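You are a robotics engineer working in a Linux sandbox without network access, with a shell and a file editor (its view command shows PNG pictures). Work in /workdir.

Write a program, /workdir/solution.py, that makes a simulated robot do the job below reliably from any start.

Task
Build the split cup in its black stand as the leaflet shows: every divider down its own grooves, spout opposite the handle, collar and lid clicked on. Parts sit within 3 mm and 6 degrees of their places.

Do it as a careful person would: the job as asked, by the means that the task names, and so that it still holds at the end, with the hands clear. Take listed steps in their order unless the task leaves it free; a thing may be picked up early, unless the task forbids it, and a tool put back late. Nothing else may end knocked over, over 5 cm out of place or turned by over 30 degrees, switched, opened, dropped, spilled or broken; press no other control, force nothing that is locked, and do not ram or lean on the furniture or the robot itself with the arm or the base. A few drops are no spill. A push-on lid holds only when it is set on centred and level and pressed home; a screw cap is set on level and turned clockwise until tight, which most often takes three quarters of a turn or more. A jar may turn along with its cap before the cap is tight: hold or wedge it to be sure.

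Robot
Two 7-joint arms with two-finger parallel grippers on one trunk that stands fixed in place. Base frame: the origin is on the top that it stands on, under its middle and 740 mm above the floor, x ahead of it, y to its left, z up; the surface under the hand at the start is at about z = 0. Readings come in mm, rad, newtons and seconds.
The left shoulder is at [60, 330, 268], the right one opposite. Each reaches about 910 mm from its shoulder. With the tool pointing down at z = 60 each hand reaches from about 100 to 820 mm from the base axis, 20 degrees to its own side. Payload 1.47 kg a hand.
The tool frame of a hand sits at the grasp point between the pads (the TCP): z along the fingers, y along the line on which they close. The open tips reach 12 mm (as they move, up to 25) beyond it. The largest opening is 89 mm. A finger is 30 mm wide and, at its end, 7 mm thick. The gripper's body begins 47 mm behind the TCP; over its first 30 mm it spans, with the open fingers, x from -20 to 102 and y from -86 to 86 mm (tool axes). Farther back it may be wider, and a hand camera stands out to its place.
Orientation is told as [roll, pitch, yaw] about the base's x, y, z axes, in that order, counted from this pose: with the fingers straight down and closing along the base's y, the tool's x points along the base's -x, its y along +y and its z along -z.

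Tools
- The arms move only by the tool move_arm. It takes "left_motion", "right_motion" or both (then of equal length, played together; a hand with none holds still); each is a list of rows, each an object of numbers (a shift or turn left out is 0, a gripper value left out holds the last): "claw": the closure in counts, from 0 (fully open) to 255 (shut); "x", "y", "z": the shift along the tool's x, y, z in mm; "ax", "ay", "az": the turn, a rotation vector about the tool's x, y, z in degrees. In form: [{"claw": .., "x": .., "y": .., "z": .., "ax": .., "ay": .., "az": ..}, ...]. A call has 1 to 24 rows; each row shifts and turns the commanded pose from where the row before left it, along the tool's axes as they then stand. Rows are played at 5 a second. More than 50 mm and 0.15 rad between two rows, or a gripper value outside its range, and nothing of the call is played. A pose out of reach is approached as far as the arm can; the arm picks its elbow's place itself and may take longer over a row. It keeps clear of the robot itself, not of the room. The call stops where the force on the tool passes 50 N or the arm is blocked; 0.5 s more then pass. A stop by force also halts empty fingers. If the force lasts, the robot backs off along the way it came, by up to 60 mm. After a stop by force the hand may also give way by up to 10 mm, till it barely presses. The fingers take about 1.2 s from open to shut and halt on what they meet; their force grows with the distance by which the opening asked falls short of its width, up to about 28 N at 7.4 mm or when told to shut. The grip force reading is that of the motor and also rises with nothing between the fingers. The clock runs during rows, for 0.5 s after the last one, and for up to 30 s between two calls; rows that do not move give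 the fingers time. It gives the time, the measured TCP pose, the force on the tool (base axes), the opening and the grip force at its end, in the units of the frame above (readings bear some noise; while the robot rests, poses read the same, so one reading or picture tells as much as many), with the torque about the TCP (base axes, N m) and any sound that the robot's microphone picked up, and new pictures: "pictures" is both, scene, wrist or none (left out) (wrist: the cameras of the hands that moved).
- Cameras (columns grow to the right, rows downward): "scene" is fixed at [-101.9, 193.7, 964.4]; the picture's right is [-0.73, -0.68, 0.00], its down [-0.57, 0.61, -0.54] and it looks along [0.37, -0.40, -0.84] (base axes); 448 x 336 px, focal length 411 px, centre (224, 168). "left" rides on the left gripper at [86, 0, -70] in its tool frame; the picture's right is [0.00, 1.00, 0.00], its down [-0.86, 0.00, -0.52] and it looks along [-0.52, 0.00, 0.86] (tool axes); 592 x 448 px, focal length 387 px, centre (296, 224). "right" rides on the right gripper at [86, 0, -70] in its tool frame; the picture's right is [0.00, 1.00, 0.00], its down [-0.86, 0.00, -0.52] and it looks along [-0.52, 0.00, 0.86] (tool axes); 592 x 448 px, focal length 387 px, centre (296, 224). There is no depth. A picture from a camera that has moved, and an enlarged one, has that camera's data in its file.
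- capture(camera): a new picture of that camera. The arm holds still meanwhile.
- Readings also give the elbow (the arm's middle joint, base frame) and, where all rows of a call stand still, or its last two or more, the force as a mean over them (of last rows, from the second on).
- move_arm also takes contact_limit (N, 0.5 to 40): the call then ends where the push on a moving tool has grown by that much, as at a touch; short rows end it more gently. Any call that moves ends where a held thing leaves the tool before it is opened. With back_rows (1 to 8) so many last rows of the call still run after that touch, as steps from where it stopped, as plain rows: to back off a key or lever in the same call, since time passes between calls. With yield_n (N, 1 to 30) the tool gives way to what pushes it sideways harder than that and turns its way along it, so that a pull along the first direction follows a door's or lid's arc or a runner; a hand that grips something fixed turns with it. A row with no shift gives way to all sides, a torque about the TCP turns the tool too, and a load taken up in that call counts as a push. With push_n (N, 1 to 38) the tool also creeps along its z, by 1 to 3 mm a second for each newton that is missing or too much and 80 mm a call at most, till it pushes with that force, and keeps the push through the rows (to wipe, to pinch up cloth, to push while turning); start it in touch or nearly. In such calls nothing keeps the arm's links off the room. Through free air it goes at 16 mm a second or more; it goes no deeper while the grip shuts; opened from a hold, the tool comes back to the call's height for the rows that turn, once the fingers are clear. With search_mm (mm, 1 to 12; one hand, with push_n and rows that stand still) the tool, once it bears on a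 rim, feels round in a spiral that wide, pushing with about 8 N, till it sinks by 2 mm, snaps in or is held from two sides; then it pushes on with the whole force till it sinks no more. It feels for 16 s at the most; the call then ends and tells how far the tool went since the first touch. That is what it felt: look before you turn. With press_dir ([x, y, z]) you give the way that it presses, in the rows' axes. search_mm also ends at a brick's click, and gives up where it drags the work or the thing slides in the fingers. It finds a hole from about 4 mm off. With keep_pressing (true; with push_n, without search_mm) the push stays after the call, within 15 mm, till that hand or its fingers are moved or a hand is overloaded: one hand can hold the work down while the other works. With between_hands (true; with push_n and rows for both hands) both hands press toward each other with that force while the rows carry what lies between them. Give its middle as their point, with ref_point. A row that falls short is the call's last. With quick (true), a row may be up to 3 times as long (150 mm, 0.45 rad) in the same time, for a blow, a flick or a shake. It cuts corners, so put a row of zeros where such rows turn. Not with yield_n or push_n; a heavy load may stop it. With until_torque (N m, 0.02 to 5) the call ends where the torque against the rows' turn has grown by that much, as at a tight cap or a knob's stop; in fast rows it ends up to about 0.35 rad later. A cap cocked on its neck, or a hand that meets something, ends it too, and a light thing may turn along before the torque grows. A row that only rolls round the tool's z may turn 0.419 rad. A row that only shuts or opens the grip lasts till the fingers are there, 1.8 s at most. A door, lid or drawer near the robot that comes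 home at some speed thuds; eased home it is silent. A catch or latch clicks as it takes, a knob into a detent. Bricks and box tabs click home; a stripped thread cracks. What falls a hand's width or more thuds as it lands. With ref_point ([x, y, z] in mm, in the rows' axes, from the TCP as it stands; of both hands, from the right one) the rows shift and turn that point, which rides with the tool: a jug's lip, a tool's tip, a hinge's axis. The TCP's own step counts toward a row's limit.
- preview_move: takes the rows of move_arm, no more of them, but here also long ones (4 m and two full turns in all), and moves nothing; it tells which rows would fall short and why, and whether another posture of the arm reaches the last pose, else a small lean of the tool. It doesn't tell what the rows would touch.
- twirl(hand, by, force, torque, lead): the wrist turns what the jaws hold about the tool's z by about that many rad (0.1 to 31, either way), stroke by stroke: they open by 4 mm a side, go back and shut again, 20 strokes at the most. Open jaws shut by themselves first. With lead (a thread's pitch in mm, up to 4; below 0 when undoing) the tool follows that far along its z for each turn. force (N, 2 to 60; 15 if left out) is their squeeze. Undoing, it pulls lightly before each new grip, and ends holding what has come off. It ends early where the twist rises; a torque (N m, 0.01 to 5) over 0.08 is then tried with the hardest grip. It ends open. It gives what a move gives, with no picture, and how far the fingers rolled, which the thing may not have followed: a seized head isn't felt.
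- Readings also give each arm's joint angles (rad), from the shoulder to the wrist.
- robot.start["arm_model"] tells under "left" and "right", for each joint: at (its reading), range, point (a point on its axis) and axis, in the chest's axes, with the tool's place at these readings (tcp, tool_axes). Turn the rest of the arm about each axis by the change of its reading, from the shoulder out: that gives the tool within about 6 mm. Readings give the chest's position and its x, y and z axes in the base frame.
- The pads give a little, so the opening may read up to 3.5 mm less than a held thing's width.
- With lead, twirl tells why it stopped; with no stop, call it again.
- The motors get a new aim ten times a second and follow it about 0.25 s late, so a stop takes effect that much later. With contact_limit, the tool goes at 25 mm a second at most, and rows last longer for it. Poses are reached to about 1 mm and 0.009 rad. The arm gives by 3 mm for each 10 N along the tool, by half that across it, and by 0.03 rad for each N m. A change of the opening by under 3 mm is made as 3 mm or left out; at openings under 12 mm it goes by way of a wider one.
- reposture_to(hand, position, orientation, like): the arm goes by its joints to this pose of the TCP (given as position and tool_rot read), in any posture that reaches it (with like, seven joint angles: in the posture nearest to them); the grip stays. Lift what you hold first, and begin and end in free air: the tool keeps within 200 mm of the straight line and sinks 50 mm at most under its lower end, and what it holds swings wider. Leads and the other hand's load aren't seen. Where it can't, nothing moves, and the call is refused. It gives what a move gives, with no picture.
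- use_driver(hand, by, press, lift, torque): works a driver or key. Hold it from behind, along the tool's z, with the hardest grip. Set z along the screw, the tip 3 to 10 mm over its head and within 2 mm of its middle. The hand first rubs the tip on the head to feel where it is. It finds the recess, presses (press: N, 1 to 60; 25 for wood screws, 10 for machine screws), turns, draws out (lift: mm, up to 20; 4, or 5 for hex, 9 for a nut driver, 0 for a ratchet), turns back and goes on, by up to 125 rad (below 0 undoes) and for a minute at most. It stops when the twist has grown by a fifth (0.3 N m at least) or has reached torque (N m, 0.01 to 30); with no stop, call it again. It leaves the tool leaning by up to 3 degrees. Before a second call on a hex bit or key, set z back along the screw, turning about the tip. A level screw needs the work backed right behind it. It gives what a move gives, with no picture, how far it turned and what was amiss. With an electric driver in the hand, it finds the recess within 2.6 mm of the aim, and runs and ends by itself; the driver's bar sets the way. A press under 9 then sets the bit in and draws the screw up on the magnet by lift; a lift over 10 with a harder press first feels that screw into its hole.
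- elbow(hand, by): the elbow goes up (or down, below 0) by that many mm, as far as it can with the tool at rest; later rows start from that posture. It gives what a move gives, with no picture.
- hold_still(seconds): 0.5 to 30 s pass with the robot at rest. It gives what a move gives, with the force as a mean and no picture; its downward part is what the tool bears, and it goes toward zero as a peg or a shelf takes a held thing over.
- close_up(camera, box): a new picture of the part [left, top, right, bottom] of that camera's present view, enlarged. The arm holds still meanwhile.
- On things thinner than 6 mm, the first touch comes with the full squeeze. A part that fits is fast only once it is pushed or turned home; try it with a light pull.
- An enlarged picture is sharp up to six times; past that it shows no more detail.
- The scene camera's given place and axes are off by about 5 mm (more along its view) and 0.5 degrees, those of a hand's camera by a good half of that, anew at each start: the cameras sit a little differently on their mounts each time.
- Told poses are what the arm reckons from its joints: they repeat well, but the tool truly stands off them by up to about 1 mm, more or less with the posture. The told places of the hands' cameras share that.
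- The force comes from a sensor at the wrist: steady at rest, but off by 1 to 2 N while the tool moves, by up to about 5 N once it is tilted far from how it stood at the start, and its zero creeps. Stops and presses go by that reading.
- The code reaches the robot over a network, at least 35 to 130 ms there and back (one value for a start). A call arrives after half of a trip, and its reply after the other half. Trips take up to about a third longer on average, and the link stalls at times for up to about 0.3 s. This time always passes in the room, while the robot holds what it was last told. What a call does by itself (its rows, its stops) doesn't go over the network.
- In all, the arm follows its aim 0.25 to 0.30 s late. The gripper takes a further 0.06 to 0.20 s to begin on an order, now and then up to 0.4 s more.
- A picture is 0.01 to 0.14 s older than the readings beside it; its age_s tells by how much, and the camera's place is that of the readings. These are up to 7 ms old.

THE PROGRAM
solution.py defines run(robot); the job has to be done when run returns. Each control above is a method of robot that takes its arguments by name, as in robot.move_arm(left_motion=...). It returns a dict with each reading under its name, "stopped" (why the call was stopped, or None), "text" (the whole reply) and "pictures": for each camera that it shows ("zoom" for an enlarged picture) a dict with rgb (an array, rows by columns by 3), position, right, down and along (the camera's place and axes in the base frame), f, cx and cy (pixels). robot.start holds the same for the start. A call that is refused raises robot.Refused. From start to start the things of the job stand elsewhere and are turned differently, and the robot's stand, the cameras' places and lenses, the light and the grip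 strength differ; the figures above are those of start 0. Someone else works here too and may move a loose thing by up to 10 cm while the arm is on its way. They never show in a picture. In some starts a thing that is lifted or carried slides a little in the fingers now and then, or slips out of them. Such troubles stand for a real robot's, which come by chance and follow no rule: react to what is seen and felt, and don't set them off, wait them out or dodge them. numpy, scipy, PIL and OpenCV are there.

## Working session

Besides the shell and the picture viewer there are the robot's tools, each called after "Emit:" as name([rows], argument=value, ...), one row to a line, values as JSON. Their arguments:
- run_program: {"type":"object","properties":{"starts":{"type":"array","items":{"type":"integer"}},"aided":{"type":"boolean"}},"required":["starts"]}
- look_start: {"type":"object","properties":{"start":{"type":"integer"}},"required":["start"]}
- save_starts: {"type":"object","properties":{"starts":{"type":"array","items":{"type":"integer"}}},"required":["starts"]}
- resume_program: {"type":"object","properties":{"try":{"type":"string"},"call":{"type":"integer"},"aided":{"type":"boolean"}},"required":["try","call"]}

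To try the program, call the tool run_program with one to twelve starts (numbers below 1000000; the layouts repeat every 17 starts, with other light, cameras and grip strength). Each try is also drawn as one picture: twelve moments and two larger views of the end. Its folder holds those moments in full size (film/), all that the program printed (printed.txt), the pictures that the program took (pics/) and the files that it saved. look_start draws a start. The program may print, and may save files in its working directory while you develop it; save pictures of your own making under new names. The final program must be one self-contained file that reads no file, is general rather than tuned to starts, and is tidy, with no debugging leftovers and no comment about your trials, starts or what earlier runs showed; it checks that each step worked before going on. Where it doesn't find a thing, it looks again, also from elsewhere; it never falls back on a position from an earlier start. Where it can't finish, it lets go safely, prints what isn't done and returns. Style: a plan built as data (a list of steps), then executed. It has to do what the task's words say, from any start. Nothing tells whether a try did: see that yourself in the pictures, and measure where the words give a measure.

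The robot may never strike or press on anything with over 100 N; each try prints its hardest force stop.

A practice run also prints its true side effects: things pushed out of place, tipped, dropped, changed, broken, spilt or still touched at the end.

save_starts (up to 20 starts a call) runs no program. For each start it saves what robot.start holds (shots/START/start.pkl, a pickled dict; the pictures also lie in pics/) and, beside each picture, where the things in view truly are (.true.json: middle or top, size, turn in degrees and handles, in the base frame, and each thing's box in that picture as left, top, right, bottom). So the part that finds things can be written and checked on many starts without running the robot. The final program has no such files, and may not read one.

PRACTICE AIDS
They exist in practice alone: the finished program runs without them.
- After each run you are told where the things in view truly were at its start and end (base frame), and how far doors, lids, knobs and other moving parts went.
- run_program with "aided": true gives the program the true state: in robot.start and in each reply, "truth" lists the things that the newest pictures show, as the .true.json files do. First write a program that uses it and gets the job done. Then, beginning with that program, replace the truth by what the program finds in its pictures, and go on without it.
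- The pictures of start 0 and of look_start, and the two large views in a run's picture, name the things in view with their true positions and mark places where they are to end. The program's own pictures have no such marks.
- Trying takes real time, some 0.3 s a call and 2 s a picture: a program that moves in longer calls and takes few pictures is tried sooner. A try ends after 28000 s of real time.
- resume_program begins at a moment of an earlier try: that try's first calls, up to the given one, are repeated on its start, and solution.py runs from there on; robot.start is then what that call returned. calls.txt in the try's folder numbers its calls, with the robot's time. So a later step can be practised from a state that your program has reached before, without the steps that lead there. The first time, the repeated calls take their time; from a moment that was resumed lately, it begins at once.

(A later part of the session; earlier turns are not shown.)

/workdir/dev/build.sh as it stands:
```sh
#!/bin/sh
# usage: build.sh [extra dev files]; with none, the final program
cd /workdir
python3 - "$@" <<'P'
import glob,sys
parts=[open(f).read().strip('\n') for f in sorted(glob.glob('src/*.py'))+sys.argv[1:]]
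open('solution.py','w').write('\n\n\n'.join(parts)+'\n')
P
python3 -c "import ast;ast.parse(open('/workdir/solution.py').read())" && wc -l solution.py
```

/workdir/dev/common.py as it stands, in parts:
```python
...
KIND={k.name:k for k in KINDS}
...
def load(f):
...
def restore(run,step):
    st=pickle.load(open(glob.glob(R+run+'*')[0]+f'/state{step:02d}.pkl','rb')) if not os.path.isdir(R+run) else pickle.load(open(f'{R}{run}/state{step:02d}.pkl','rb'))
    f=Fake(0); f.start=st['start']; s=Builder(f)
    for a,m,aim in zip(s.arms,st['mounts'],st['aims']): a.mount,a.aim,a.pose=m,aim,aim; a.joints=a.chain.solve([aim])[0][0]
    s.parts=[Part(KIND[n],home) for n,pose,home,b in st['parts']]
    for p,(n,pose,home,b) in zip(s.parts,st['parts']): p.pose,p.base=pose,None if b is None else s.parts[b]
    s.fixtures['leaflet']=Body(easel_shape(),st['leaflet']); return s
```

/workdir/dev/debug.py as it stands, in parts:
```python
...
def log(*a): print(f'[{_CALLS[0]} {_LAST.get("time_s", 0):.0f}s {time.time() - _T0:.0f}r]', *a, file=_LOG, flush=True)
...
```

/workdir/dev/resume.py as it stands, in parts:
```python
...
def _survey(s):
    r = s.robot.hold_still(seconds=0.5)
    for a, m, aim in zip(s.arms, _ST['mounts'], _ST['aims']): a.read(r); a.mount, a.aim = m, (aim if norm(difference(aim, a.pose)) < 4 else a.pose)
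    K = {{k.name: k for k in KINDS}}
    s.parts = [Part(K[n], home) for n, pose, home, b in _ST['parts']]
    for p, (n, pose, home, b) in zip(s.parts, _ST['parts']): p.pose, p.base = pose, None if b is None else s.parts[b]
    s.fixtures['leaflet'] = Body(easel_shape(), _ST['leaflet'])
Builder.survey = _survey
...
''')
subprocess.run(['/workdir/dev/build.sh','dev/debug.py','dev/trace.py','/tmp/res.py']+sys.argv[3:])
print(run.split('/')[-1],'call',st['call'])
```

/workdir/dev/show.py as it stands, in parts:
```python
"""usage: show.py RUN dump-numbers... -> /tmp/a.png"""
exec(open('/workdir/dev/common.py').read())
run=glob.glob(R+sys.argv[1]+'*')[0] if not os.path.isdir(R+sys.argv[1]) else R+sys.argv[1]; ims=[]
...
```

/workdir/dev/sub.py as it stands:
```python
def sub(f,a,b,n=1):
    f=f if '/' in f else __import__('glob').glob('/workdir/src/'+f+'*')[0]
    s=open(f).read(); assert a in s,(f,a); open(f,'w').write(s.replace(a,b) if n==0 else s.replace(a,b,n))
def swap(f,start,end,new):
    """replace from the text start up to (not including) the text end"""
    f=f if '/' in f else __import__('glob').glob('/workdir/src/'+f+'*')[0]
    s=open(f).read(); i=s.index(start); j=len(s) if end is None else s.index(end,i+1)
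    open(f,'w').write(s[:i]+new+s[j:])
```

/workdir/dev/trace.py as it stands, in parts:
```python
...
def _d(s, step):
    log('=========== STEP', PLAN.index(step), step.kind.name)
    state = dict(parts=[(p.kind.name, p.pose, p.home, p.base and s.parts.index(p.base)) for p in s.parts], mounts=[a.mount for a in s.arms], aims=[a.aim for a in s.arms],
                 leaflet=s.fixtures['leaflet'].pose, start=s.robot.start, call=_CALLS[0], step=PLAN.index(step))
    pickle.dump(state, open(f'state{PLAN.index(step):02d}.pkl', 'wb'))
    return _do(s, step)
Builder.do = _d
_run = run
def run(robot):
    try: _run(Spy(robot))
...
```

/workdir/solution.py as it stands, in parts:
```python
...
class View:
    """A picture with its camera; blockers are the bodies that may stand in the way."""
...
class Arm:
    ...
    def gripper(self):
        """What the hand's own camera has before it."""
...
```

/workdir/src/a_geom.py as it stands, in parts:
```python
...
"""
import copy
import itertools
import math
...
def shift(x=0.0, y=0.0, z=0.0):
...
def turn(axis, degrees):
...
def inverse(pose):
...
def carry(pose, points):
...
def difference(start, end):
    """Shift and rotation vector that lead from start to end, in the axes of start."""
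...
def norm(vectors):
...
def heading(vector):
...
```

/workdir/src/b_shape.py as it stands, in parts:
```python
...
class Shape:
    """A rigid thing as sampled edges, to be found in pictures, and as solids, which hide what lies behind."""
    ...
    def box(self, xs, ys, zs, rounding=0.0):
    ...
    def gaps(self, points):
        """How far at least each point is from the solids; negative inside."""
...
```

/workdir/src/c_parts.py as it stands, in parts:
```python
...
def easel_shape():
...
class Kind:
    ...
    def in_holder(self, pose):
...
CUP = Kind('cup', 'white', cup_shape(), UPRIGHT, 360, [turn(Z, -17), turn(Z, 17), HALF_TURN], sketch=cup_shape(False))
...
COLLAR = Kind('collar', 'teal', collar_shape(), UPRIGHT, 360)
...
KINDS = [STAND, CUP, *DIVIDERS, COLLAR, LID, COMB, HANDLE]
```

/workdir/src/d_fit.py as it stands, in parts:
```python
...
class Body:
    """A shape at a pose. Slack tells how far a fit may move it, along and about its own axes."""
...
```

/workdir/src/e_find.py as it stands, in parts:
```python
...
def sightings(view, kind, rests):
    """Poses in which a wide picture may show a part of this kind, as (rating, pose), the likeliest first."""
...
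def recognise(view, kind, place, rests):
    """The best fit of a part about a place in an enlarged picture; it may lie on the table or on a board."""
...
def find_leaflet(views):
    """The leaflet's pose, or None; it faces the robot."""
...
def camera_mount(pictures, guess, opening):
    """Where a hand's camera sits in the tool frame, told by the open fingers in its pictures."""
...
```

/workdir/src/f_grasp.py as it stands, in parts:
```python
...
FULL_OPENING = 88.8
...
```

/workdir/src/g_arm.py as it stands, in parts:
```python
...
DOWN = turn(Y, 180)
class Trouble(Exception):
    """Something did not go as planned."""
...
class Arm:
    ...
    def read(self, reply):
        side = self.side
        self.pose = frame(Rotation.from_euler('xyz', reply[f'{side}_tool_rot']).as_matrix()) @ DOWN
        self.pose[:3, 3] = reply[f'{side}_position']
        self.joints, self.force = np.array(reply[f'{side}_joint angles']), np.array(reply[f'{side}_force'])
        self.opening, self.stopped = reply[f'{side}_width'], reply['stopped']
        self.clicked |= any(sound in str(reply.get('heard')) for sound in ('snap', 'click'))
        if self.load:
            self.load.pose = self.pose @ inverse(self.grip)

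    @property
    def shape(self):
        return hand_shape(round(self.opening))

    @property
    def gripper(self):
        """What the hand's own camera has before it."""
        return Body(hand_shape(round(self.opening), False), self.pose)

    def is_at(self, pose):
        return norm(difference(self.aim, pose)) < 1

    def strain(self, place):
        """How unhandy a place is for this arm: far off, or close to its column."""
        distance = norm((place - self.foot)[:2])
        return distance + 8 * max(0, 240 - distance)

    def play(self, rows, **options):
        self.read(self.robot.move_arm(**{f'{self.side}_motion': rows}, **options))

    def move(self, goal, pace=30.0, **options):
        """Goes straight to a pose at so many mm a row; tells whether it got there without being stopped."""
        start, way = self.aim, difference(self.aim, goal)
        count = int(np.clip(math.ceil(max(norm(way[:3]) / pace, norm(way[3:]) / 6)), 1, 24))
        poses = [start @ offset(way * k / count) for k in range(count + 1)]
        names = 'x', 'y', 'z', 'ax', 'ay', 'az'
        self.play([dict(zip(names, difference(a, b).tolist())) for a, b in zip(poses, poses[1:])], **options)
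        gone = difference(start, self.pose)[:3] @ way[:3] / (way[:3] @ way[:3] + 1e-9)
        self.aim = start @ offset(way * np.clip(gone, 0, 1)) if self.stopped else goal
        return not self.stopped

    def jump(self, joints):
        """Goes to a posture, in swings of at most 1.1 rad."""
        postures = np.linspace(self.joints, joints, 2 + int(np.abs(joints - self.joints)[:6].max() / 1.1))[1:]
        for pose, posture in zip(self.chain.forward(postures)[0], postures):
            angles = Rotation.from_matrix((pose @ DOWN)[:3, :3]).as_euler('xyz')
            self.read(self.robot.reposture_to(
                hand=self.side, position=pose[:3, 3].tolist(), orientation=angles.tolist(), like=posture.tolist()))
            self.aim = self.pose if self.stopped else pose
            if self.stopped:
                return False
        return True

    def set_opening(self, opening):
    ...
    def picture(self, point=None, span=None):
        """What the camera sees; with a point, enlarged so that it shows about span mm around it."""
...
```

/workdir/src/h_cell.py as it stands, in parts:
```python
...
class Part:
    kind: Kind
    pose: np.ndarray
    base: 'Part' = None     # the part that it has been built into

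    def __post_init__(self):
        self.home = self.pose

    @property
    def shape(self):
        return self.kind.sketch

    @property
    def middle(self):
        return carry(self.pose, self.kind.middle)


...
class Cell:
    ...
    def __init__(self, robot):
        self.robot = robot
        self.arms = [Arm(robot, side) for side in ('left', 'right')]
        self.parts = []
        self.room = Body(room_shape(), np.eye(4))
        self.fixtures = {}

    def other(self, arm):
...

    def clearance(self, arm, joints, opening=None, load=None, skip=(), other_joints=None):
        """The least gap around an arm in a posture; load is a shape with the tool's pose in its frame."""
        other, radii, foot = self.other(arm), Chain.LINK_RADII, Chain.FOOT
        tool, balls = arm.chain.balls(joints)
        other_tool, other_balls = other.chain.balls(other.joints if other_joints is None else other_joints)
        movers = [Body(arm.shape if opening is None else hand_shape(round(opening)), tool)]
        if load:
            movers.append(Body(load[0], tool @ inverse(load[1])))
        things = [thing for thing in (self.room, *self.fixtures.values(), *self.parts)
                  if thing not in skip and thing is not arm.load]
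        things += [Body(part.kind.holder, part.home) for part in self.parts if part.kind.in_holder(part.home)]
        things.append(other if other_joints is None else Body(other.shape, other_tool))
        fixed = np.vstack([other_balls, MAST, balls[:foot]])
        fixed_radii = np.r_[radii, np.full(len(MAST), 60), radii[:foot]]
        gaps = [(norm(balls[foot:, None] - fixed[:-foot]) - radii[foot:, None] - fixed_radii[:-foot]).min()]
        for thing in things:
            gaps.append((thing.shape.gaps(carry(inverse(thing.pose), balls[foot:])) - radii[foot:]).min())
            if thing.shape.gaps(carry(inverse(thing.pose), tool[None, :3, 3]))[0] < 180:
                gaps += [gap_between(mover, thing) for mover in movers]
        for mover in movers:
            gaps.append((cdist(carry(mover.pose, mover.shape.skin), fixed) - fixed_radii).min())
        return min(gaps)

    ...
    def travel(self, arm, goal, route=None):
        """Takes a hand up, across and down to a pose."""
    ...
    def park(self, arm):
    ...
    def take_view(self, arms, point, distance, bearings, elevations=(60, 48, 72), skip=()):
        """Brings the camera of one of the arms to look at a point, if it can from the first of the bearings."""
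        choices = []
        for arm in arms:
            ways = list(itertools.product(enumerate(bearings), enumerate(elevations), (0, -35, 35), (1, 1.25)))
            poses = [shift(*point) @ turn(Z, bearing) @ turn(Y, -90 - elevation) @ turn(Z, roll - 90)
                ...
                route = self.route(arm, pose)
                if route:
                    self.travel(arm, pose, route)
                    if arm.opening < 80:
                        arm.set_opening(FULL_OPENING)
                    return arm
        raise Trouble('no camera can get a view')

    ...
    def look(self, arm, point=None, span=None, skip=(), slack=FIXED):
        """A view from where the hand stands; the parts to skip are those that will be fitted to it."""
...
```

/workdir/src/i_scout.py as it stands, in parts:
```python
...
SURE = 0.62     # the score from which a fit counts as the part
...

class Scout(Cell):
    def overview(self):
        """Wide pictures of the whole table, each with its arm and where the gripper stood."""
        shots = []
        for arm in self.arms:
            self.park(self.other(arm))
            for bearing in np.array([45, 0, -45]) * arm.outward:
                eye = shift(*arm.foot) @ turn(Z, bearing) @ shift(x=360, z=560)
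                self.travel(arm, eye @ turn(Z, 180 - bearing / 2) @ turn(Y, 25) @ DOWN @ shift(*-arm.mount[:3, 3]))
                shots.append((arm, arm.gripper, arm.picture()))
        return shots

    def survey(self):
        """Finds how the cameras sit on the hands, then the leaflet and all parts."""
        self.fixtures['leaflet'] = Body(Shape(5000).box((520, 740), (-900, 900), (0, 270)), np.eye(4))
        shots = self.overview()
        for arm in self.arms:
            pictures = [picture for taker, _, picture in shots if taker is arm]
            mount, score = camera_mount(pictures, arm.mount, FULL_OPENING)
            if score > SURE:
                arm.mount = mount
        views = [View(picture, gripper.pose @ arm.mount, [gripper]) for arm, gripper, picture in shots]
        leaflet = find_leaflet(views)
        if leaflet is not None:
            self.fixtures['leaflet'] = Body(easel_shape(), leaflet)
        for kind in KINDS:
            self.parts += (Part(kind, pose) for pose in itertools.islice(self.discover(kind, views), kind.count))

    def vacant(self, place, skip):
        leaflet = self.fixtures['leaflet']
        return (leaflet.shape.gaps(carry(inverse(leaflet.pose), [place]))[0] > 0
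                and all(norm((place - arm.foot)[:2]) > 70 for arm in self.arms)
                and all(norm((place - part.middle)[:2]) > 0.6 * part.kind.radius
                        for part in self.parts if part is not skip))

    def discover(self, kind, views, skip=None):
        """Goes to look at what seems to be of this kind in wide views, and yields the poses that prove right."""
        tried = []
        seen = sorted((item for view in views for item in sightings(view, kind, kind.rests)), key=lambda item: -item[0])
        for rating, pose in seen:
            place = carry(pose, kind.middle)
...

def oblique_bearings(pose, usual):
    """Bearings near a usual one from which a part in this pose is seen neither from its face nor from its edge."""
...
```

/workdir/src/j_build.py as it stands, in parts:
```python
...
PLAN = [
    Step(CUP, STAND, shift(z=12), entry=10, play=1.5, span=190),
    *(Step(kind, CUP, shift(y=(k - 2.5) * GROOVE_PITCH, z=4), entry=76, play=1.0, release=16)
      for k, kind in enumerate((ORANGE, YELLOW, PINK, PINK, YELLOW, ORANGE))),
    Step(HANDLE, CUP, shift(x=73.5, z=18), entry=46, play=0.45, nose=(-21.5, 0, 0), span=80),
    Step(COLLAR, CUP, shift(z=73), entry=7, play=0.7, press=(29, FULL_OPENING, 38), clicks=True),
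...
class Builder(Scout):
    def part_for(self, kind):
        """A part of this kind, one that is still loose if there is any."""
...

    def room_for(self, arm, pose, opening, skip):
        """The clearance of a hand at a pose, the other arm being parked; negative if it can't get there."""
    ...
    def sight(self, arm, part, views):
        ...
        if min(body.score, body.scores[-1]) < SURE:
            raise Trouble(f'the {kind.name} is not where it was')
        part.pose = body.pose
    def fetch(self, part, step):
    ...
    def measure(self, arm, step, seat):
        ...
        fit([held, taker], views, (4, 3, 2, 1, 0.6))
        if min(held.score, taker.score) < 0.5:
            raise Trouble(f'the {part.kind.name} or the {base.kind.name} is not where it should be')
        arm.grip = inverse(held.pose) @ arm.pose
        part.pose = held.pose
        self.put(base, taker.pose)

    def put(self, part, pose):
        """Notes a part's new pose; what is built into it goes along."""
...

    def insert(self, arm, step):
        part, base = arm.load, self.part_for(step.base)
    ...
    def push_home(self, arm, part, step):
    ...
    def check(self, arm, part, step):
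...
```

```bash
cd /workdir && cut -c1-250 runs/014_start15/log.txt | grep -v "^\[[0-9 sr]*\]   right move.*w [0-9.]* $"
```

```text
[358 523s 113r] =========== STEP 9 comb
[358 523s 113r] GRASP comb right builds True cost 20 [ 222.8 -453.5   59.6] yaw -84.6 z[-0.03  0.34 -0.94]
[359 525s 114r]   left move [ 229.5 -152.2  256. ] err [0.95 0.5  0.09] [-0.14  0.22 -0.16] f [-0.3 -0.6 -0.4] w 88.4 
[361 529s 116r]   left jump [302.3 470.  300. ] yaw 30.0 z[-0.  0. -1.] err [-0.56  0.18 -0.1 ] dq 0.01 w 88.4
[362 531s 117r]   left jump [200.  715.3 330. ] yaw 70.0 z[-0. -0. -1.] err [-0.1  0.4  0.1] dq 0.05 w 88.4
[363 533s 118r]   right jump [ 252.1 -478.   177.2] yaw -49.9 z[ 0.01 -0.01 -1.  ] err [0.08 0.33 0.17] dq 0.01 w 88.8
[364 533s 119r] sight comb [-0.93 -0.23  0.1   0.06  0.33 -0.2 ] [1.] d001_sight_comb.pkl
[365 535s 120r]   right opening 25 -> 24.8 f [ 0.4 -0.1  0.3]
[366 536s 120r]   right jump [ 224.  -470.7  142. ] yaw -84.9 z[-0.04  0.34 -0.94] err [ 0.13  0.04 -0.08] dq 0.02 w 24.8
[367 538s 121r]   right move [ 224.  -470.7  106.8] err [ 0.03 -0.06 -0.26] [0.02 0.27 0.02] f [-0.2  0.1  0.7] w 24.8 {'contact_limit': 8}
[368 538s 122r] sight comb [-0.59  0.24 -0.57  0.04 -0.14 -0.08] [1. 1.] d002_sight_comb.pkl
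[369 540s 122r]   right move [ 222.5 -464.6   89.2] err [ 0.1  -0.24 -0.05] [ 0.02 -0.09 -0.05] f [-0.3  0.   0.8] w 24.8 {'contact_limit': 5}
[370 542s 123r]   right move [ 221.4 -453.7   59.2] err [ 0.36  0.21 -0.16] [ 0.02 -0.09 -0.05] f [-0.1 -0.1  0.7] w 24.8 {'contact_limit': 5}
[371 543s 124r]   right opening 0 -> 2.6 f [-0.1 -0.1  0.6]
[372 545s 126r]   right move [ 221.4 -453.7   94.2] err [ 0.16 -0.29  0.14] [ 0.02 -0.09 -0.05] f [-0.1  0.1  0.4] w 2.6 {'pace': 8}
[375 550s 131r]   right jump [ 285.3 -203.4  183.3] yaw 90.4 z[ 0.01 -0.35 -0.94] err [ 0.33  0.41 -0.04] dq 0.01 w 2.6
[377 554s 134r]   left jump [ 417.4 -159.4  255.9] yaw 20.5 z[-0.38 -0.14 -0.91] err [-1.38 -1.89 -0.38] dq 0.01 w 88.4
[379 554s 136r] pair d003_pair_comb.pkl part [ 0.13  1.63 -0.73 -0.1  -0.7  -0.  ] [0.98 0.96] base [ 0.25  1.22 -0.05  0.26  0.23  0.09] [0.92 0.88] rel [-73.06  -2.2   48.     0.54   0.29 179.94]
[393 564s 147r] pair d004_pair_comb.pkl part [-0.25  0.03  0.1   0.06  0.19 -0.03] [0.98 0.93] base [-0.24 -1.09 -0.02  0.06 -0.06 -0.01] [0.94 0.88] rel [-72.42   0.94  30.67  -0.58   0.12 179.85]
[398 568s 150r] pair d005_pair_comb.pkl part [ 0.03  0.27 -0.09  0.01 -0.06 -0.1 ] [0.97 0.92] base [-0.21  0.06 -0.35  0.04  0.03  0.04] [0.91 0.89] rel [-72.88  -0.01  30.67   0.22  -0.17 179.76]
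[399 569s 152r]   right move [ 284.6 -202.3  161.1] err [ 0.06  0.48 -0.34] [0.25 0.04 0.05] f [0.8 0.  0. ] w 2.6 {'pace': 1.5}
[400 572s 154r]   right move [ 284.6 -202.3  143.8] err [0.56 0.88 1.04] [0.25 0.04 0.05] f [ 0.5 -0.4  2.7] w 2.6 {'pace': 2, 'contact_limit': 5}
[401 573s 156r]   right opening 16.6 -> 16.8 f [ 0.8 -0.1 -0.2]
[404 574s 158r] pair d006_pair_comb.pkl part [-0.75 -0.29  0.31 -0.04  0.44  0.31] [1.   0.91] base [ 0.26 -0.2  -0.11  0.06 -0.09 -0.08] [0.87 0.92] rel [ -72.6     0.4    10.04    0.54   -0.02 -179.61]
[404 574s 158r] =========== STEP 10 lid
[404 574s 158r] GRASP lid right builds True cost 0 [ 430.4 -622.7   44.8] yaw -30.0 z[ 0.01 -0.   -1.  ]
[406 579s 161r]   left jump [200.  715.3 330. ] yaw 70.0 z[-0. -0. -1.] err [-0.3 -1.  -0. ] dq 0.05 w 88.4
[408 583s 163r]   right jump [ 472.4 -616.   172.7] yaw 4.7 z[ 0.02  0.   -1.  ] err [-0.36 -0.76 -0.4 ] dq 0.04 w 16.8
[409 584s 163r]   right opening 88.8 -> 88.4 f [ 0.2 -0.2  0.3]
[410 584s 164r] sight lid [ 0.1   0.07  0.52  0.14 -0.13  0.02] [0.92] d007_sight_lid.pkl
[411 586s 165r]   right opening 44 -> 43.9 f [ 0.1 -0.2  0.3]
[412 588s 165r]   right jump [ 430.  -622.7  137.9] yaw -30.0 z[ 0.01 -0.   -1.  ] err [0.4  0.11 0.32] dq 0.11 w 43.9
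[413 590s 166r]   right move [ 430.  -622.7   95.3] err [-0.3   0.61 -0.2 ] [0.11 0.16 0.11] f [0.3 0.  0.3] w 43.9 {'contact_limit': 8}
[414 590s 167r] sight lid [-0.16  0.1   0.4  -0.03  0.1   0.05] [0.91 0.91] d008_sight_lid.pkl
[415 592s 168r]   right move [ 430.1 -622.6   77.7] err [-0.3   0.29  0.3 ] [0.19 0.17 0.05] f [ 0.3 -0.1  0.4] w 43.9 {'contact_limit': 5}
[416 594s 169r]   right move [ 430.3 -622.6   45.7] err [-0.09  0.13 -0.2 ] [0.19 0.17 0.05] f [ 0.3 -0.1  0.4] w 43.9 {'contact_limit': 5}
[417 595s 170r]   right opening 0 -> 22.1 f [0.2 0.  0.6]
[418 597s 171r]   right move [ 430.3 -622.6   80.7] err [-0.19  0.23 -0.1 ] [ 0.19 -0.29  0.05] f [ 0.2 -0.2 -0.4] w 22.1 {'pace': 8}
[420 600s 174r]   right jump [ 358.7 -208.7  172.1] yaw 30.0 z[-0.  0. -1.] err [-0.43  0.43  0.37] dq 0.02 w 22.1
[422 606s 178r]   left jump [333.6 -70.  255.7] yaw 100.1 z[ 0.07 -0.4  -0.91] err [ 0.7   0.86 -0.16] dq 0.01 w 88.4
[424 606s 180r] pair d009_pair_lid.pkl part [-0.13 -0.06  0.72 -0.04 -0.09 -0.03] [0.84 0.81] base [-0.13  0.2   0.5  -0.32 -0.31  0.04] [0.96 0.85] rel [ 0.   -0.12 49.59  0.39  0.13 59.39]
[429 609s 183r] pair d010_pair_lid.pkl part [-0.02  0.03 -0.05 -0.05  0.06 -0.  ] [0.87 0.9 ] base [ 0.11 -0.14 -0.07 -0.02  0.    0.03] [0.96 0.85] rel [-0.46 -0.11 30.62 -0.09  0.15 59.37]
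[430 611s 184r]   right move [ 358.3 -208.   148.9] err [0.29 0.12 0.19] [-0.03 -0.13  0.06] f [ 0.2 -0.1 -0.2] w 22.1 {'pace': 1.5}
[431 612s 186r]   right move [ 358.3 -208.   144.7] err [0.79 0.32 1.71] [ 0.14 -0.13  0.06] f [-0.5 -0.6  2.9] w 22.1 {'pace': 2, 'contact_limit': 5}
[432 613s 187r]   right opening 36.1 -> 36.0 f [ 0.3 -0.2  0.4]
[434 616s 189r]   right jump [ 358.1 -208.4  188.7] yaw 60.1 z[ 0.01 -0.   -1.  ] err [0.41 0.28 0.35] dq 0.0 w 36.0
[435 618s 189r]   right opening 0 -> 0.0 f [ 0.  -0.1  0.2]
[436 621s 192r]     move_arm stopped: stopped in row 14 (right hand): the force on the tool changed by as much as {}
[436 621s 192r]   right move [ 358.1 -208.4  161.7] err [ 0.31  0.18 -0.  ] [ 0.13 -0.08 -0.13] f [ 0.2 -0.3  1. ] w 0.0 {'pace': 2, 'contact_limit': 4}
[437 623s 195r]   push {'push_n': 15.200000000000001} [ 358.8 -208.   165.8] [-4.6 -1.9 14.8] False
[438 625s 199r]     move_arm stopped: None {'heard': 'snap'}
[438 625s 199r]   push {'push_n': 22.8} [ 359.4 -207.6  165. ] [-10.1  -2.6  24.1] True
[441 626s 201r] pair d011_pair_lid.pkl part [ 0.37 -0.13 -1.11  0.44 -0.21  0.01] [0.89 0.91] base [ 0.2   0.59 -0.39  0.24  0.03  0.16] [0.87 0.77] rel [ 0.09 -0.24 22.27  0.28  0.13 59.31]
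[443 633s 206r]   left jump [200.  715.3 330. ] yaw 70.0 z[-0. -0. -1.] err [0.4 0.  0.1] dq 0.04 w 88.4
[445 637s 208r]   right jump [ 200.3 -715.2  330. ] yaw -70.0 z[ 0.  0. -1.] err [-0.36  0.25 -0.1 ] dq 0.05 w 0.0
```

View /workdir/runs/014_start15/film.png

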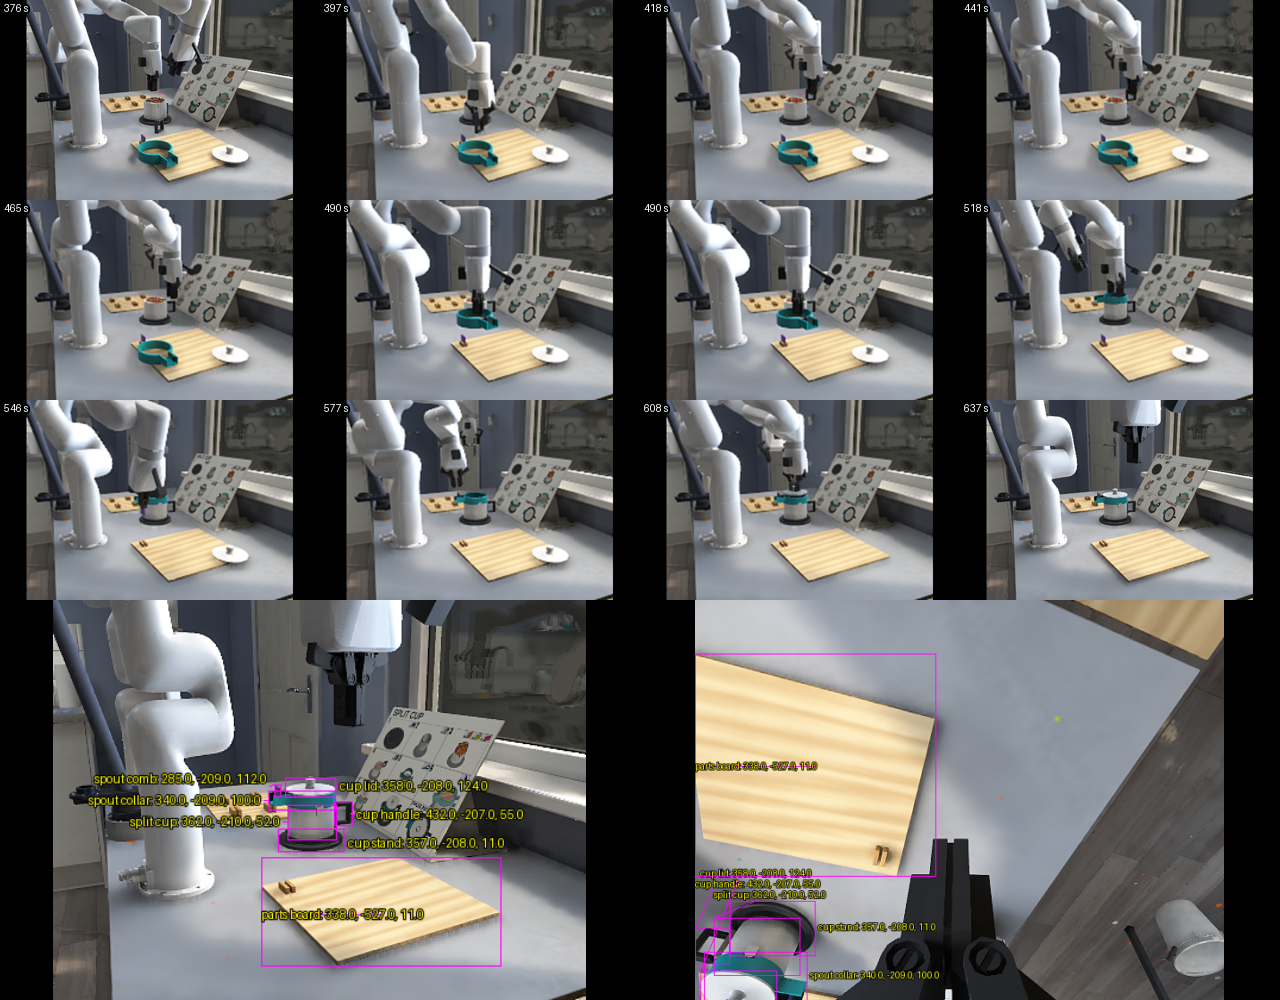

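```bash
cd /workdir && cat > /tmp/e.py <<'E'
exec(open('/workdir/dev/sub.py').read())
# parts / holders
sub('h_','''    base: 'Part' = None     # the part that it has been built into

    def __post_init__(self):
        self.home = self.pose
''','''    base: 'Part' = None     # the part that it has been built into
    lost: bool = False      # the pose is only where it was seen last
''')
sub('h_',"""        self.fixtures = {}
""","""        self.leaflet = Body(Shape(5000).box((520, 740), (-900, 900), (0, 270)), np.eye(4))
        self.holders = []
""")
sub('h_',"""        things = [thing for thing in (self.room, *self.fixtures.values(), *self.parts)
                  if thing not in skip and thing is not arm.load]
        things += [Body(part.kind.holder, part.home) for part in self.parts if part.kind.in_holder(part.home)]
""","""        things = [thing for thing in (self.room, self.leaflet, *self.holders, *self.parts)
                  if thing not in skip and thing is not arm.load]
""")
sub('h_',"""                if route:
                    self.travel(arm, pose, route)
                    if arm.opening < 80:
                        arm.set_opening(FULL_OPENING)
                    return arm
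""","""                with contextlib.suppress(self.robot.Refused):
                    if route:
                        self.travel(arm, pose, route)
                        if arm.opening < 80:
                            arm.set_opening(FULL_OPENING)
                        return arm
""")
sub('a_',"import copy\n","import contextlib\nimport copy\n")
swap('i_',"class Scout","def oblique",'''class Scout(Cell):
    def overview(self, bearings=(45, 0, -45), radius=360):
        """Wide pictures of the whole table, each with its arm and where the gripper stood."""
        shots = []
        for arm in self.free_arms:
            self.park(self.other(arm))
            arm.set_opening(FULL_OPENING)
            for bearing in np.array(bearings) * arm.outward:
                eye = shift(*arm.foot) @ turn(Z, bearing) @ shift(x=radius, z=560)
                self.travel(arm, eye @ turn(Z, 180 - bearing / 2) @ turn(Y, 25) @ DOWN @ shift(*-arm.mount[:3, 3]))
                shots.append((arm, arm.gripper, arm.picture()))
        return shots

    def survey(self):
        """Finds how the cameras sit on the hands, then the leaflet and all parts."""
        shots = self.overview()
        for arm in self.arms:
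            pictures = [picture for taker, _, picture in shots if taker is arm]
            mount, score = camera_mount(pictures, arm.mount, FULL_OPENING)
            if score > SURE:
                arm.mount = mount
        views = views_of(shots)
        leaflet = find_leaflet(views)
        if leaflet is not None:
            self.leaflet = Body(easel_shape(), leaflet)
        for kind in KINDS:
            self.parts += (Part(kind, pose) for pose in itertools.islice(self.discover(kind, views), kind.count))
        self.holders = [Body(part.kind.holder, part.pose) for part in self.parts if part.kind.in_holder(part.pose)]

    def searches(self, part):
        """Ever wider views: of where a lost part was last, then of the whole table, then of that from elsewhere."""
        for turned in (0, 120, -120) if part else ():
            place = part.middle * [1, 1, 0]
            arm = self.handiest(place)
            self.take_view([arm], place, 420, heading(place - arm.foot) + turned + np.array([0, 40, -40, 80, -80]), (75, 60))
            yield [self.look(arm)]
        yield views_of(self.overview())
        yield views_of(self.overview((70, 20, -25, -70), 300))

    def locate(self, kind, part=None):
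        """Looks for a part that is lost or has not been seen yet."""
        for views in self.searches(part):
            for pose in self.discover(kind, views, part):
                if part is None:
                    part = Part(kind, pose)
                    self.parts.append(part)
                part.lost = False
                return self.put(part, pose)
        raise Trouble(f'the {kind.name} cannot be found')

    def vacant(self, place, skip):
        return (self.leaflet.shape.gaps(carry(inverse(self.leaflet.pose), [place]))[0] > 0
                and all(norm((place - arm.foot)[:2]) > 70 for arm in self.arms)
                and all(norm((place - part.middle)[:2]) > 0.6 * part.kind.radius
                        for part in self.parts if part is not skip))

    def discover(self, kind, views, skip=None):
        """Goes to look at what seems to be of this kind in wide views, and yields the poses that prove right."""
        tried = []
        seen = sorted((item for view in views for item in sightings(view, kind, kind.rests)), key=lambda item: -item[0])
        for rating, pose in seen:
            place = carry(pose, kind.middle)
            if rating > 0.2 and len(tried) < 6 and self.vacant(place, skip) and all(norm(place - t) > 30 for t in tried):
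                tried.append(place)
                body = self.inspect(kind, pose, skip)
                if body.score > SURE:
                    yield body.pose

    def handiest(self, place):
        """The free arm that suits a place best; the other one makes way."""
        arm = min(self.free_arms, key=lambda arm: arm.strain(place))
        self.park(self.other(arm))
        return arm

    def inspect(self, kind, pose, skip):
        place = carry(pose, kind.middle)
        arm = self.handiest(place)
        self.take_view([arm], place, 300, oblique_bearings(pose, heading(place - arm.foot)), skip=[skip])
        return recognise(self.look(arm, place, 2 * kind.radius + 50, [skip]), kind, place, kind.rests)


''')
sub('h_',"    def clearance(self",'''    @property
    def free_arms(self):
        return [arm for arm in self.arms if not arm.load]

    def put(self, part, pose):
        """Notes a part's new pose; what is built into it goes along."""
        moved, part.pose = pose @ inverse(part.pose), pose
        for other in self.parts:
            if other.base is part:
                self.put(other, moved @ other.pose)

    def clearance(self''')
swap('j_',"    def put(self","    def insert","")
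swap('j_',"    def part_for","    def room_for",'''    def part_for(self, kind, loose=False):
        """A part of this kind, which is looked for first if its place isn't known."""
        while True:
            part = next((part for part in self.parts if part.kind is kind and not (loose and part.base)), None)
            if part and not part.lost:
                return part
            self.locate(kind, part)

''')
sub('j_',"""            raise Trouble(f'the {kind.name} is not where it was')""","""            part.lost = True
            raise Trouble(f'the {kind.name} is not where it was')""")
sub('j_',"""        if min(held.score, taker.score) < 0.5:
""","""        if min(held.score, taker.score) < 0.5:
            base.lost = taker.score < 0.5
""")
sub('g_',"""        if self.load:
            self.load.pose = self.pose @ inverse(self.grip)
""","""        if self.load:
            self.load.pose = self.pose @ inverse(self.grip)

    def mind_load(self):
        if self.load and self.opening < 1:
            part, self.load = self.load, None
            part.lost = True
            raise Trouble(f'the {part.kind.name} slipped out of the fingers')
""")
sub('g_',"""        return not self.stopped

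    def jump""","""        self.mind_load()
        return not self.stopped

    def jump""")
sub('g_',"""            if self.stopped:
                return False
        return True""","""            self.mind_load()
            if self.stopped:
                return False
        return True""")
swap('j_',"        self.put(base, taker.pose)\n        if part.kind in (CUP",None,'''        seated = taker.pose @ inverse(base.pose) @ part.pose
        off = difference(seated, held.pose) * [1, 1, 1, 1, 1, step.kind.period * step.base.period > 0]
        self.put(base, taker.pose)
        if held.score < 0.5 or norm(off[:3]) > 2.5 or norm(off[3:]) > 4:
            raise Trouble(f'the {part.kind.name} is not in its seat')
        if part.kind in (CUP, COLLAR):
            part.pose = held.pose

    def attempt(self, step):
        self.part_for(step.base)
        part = self.part_for(step.kind, loose=True)
        arm = next((arm for arm in self.arms if arm.load), None) or self.fetch(part, step)
        arm.clicked = False
        self.insert(arm, step)
        if step.press:
            self.push_home(arm, part, step)
        self.check(arm, part, step)

    def do(self, step):
        for _ in range(3):
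            try:
                return self.attempt(step)
            except (Trouble, self.robot.Refused) as error:
                trouble = error
        raise trouble


def run(robot):
    builder = Builder(robot)
    builder.survey()
    for step in PLAN:
        builder.do(step)
    for arm in builder.arms:
        builder.park(arm)
''')
# dev
sub('dev/trace.py',"p.pose, p.home, p.base","p.pose, p.lost, p.base")
sub('dev/trace.py',"leaflet=s.fixtures['leaflet'].pose,","leaflet=s.leaflet.pose, holders=[([k.holder for k in KINDS].index(h.shape), h.pose) for h in s.holders],")
sub('dev/trace.py',"_run = run\n",'''_att = Builder.attempt
def _a(s, step):
    try: return _att(s, step)
    except Exception as e:
        log('TROUBLE', repr(e)[:200], '<-', ' '.join(f.name for f in traceback.extract_tb(e.__traceback__)[1:] if f.name not in ('new', 'call')))
        r = s.robot.capture(camera='scene')
        for t in r.get('truth') or []:
            if step.kind.name.split()[-1] in t['name'].split()[-1] or 'stand' in t['name']: log('   truth', t['name'], t.get('centre'), t.get('yaw'), t.get('tilt'))
        raise
Builder.attempt = _a
_run = run
''')
for f,pre in (('dev/resume.py','_ST'),('dev/common.py','st')):
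    sub(f,"s.fixtures['leaflet']"+(" = " if pre=='_ST' else "="),f"s.holders = [Body(KINDS[k].holder, p) for k, p in {pre}['holders']]; s.leaflet = ")
sub('dev/resume.py',"Part(K[n], home)","Part(K[n], pose, None, home)")
sub('dev/common.py',"Part(KIND[n],home)","Part(KIND[n],pose,None,home)")
E
python3 /tmp/e.py && dev/build.sh dev/debug.py dev/trace.py && python3 -c "
import pickle,glob
d=pickle.load(open(glob.glob('/workdir/runs/014_start15/d003*')[0],'rb')); print(type(d['truth']), str(d['truth'])[:700])"
```

```text
1502 solution.py
<class 'list'> [{'name': 'cup stand', 'centre': [357.0, -208.0, 11.0], 'size': [140.0, 140.0, 22.0], 'yaw': -25.0, 'tilt': 0, 'foot_top_z': [0.0, 22.0]}, {'name': 'split cup', 'centre': [362.0, -210.0, 52.0], 'size': [106.0, 101.0, 80.0], 'yaw': 1.0, 'tilt': 0, 'foot_top_z': [12.0, 92.0]}, {'name': 'cup divider', 'centre': [359.0, -214.0, 54.0], 'size': [89.0, 3.0, 75.0], 'yaw': 1.0, 'tilt': 0, 'foot_top_z': [16.0, 91.0]}, {'name': 'cup divider', 'centre': [359.0, -202.0, 54.0], 'size': [89.0, 3.0, 75.0], 'yaw': 1.0, 'tilt': 0, 'foot_top_z': [16.0, 91.0]}, {'name': 'cup divider', 'centre': [359.0, -227.0, 54.0], 'size': [81.0, 3.0, 75.0], 'yaw': 1.0, 'tilt': 0, 'foot_top_z': [16.0, 91.0]}, {'name': 'cup di
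```

```bash
cd /workdir && cat >> src/i_scout.py <<'E'
def views_of(shots):
    return [View(picture, gripper.pose @ arm.mount, [gripper]) for arm, gripper, picture in shots]
E
tail -12 src/i_scout.py; dev/build.sh dev/debug.py dev/trace.py; python3 -m pyflakes solution.py 2>&1 | head
```

```text
        self.take_view([arm], place, 300, oblique_bearings(pose, heading(place - arm.foot)), skip=[skip])
        return recognise(self.look(arm, place, 2 * kind.radius + 50, [skip]), kind, place, kind.rests)


def oblique_bearings(pose, usual):
    """Bearings near a usual one from which a part in this pose is seen neither from its face nor from its edge."""
    return sorted(AROUND, key=lambda bearing: abs((bearing - heading(pose[:3, 0])) % 90 - 45)
                  + 0.2 * abs((bearing - usual + 180) % 360 - 180))


def views_of(shots):
    return [View(picture, gripper.pose @ arm.mount, [gripper]) for arm, gripper, picture in shots]
1506 solution.py
python3.13: No module named pyflakes
```

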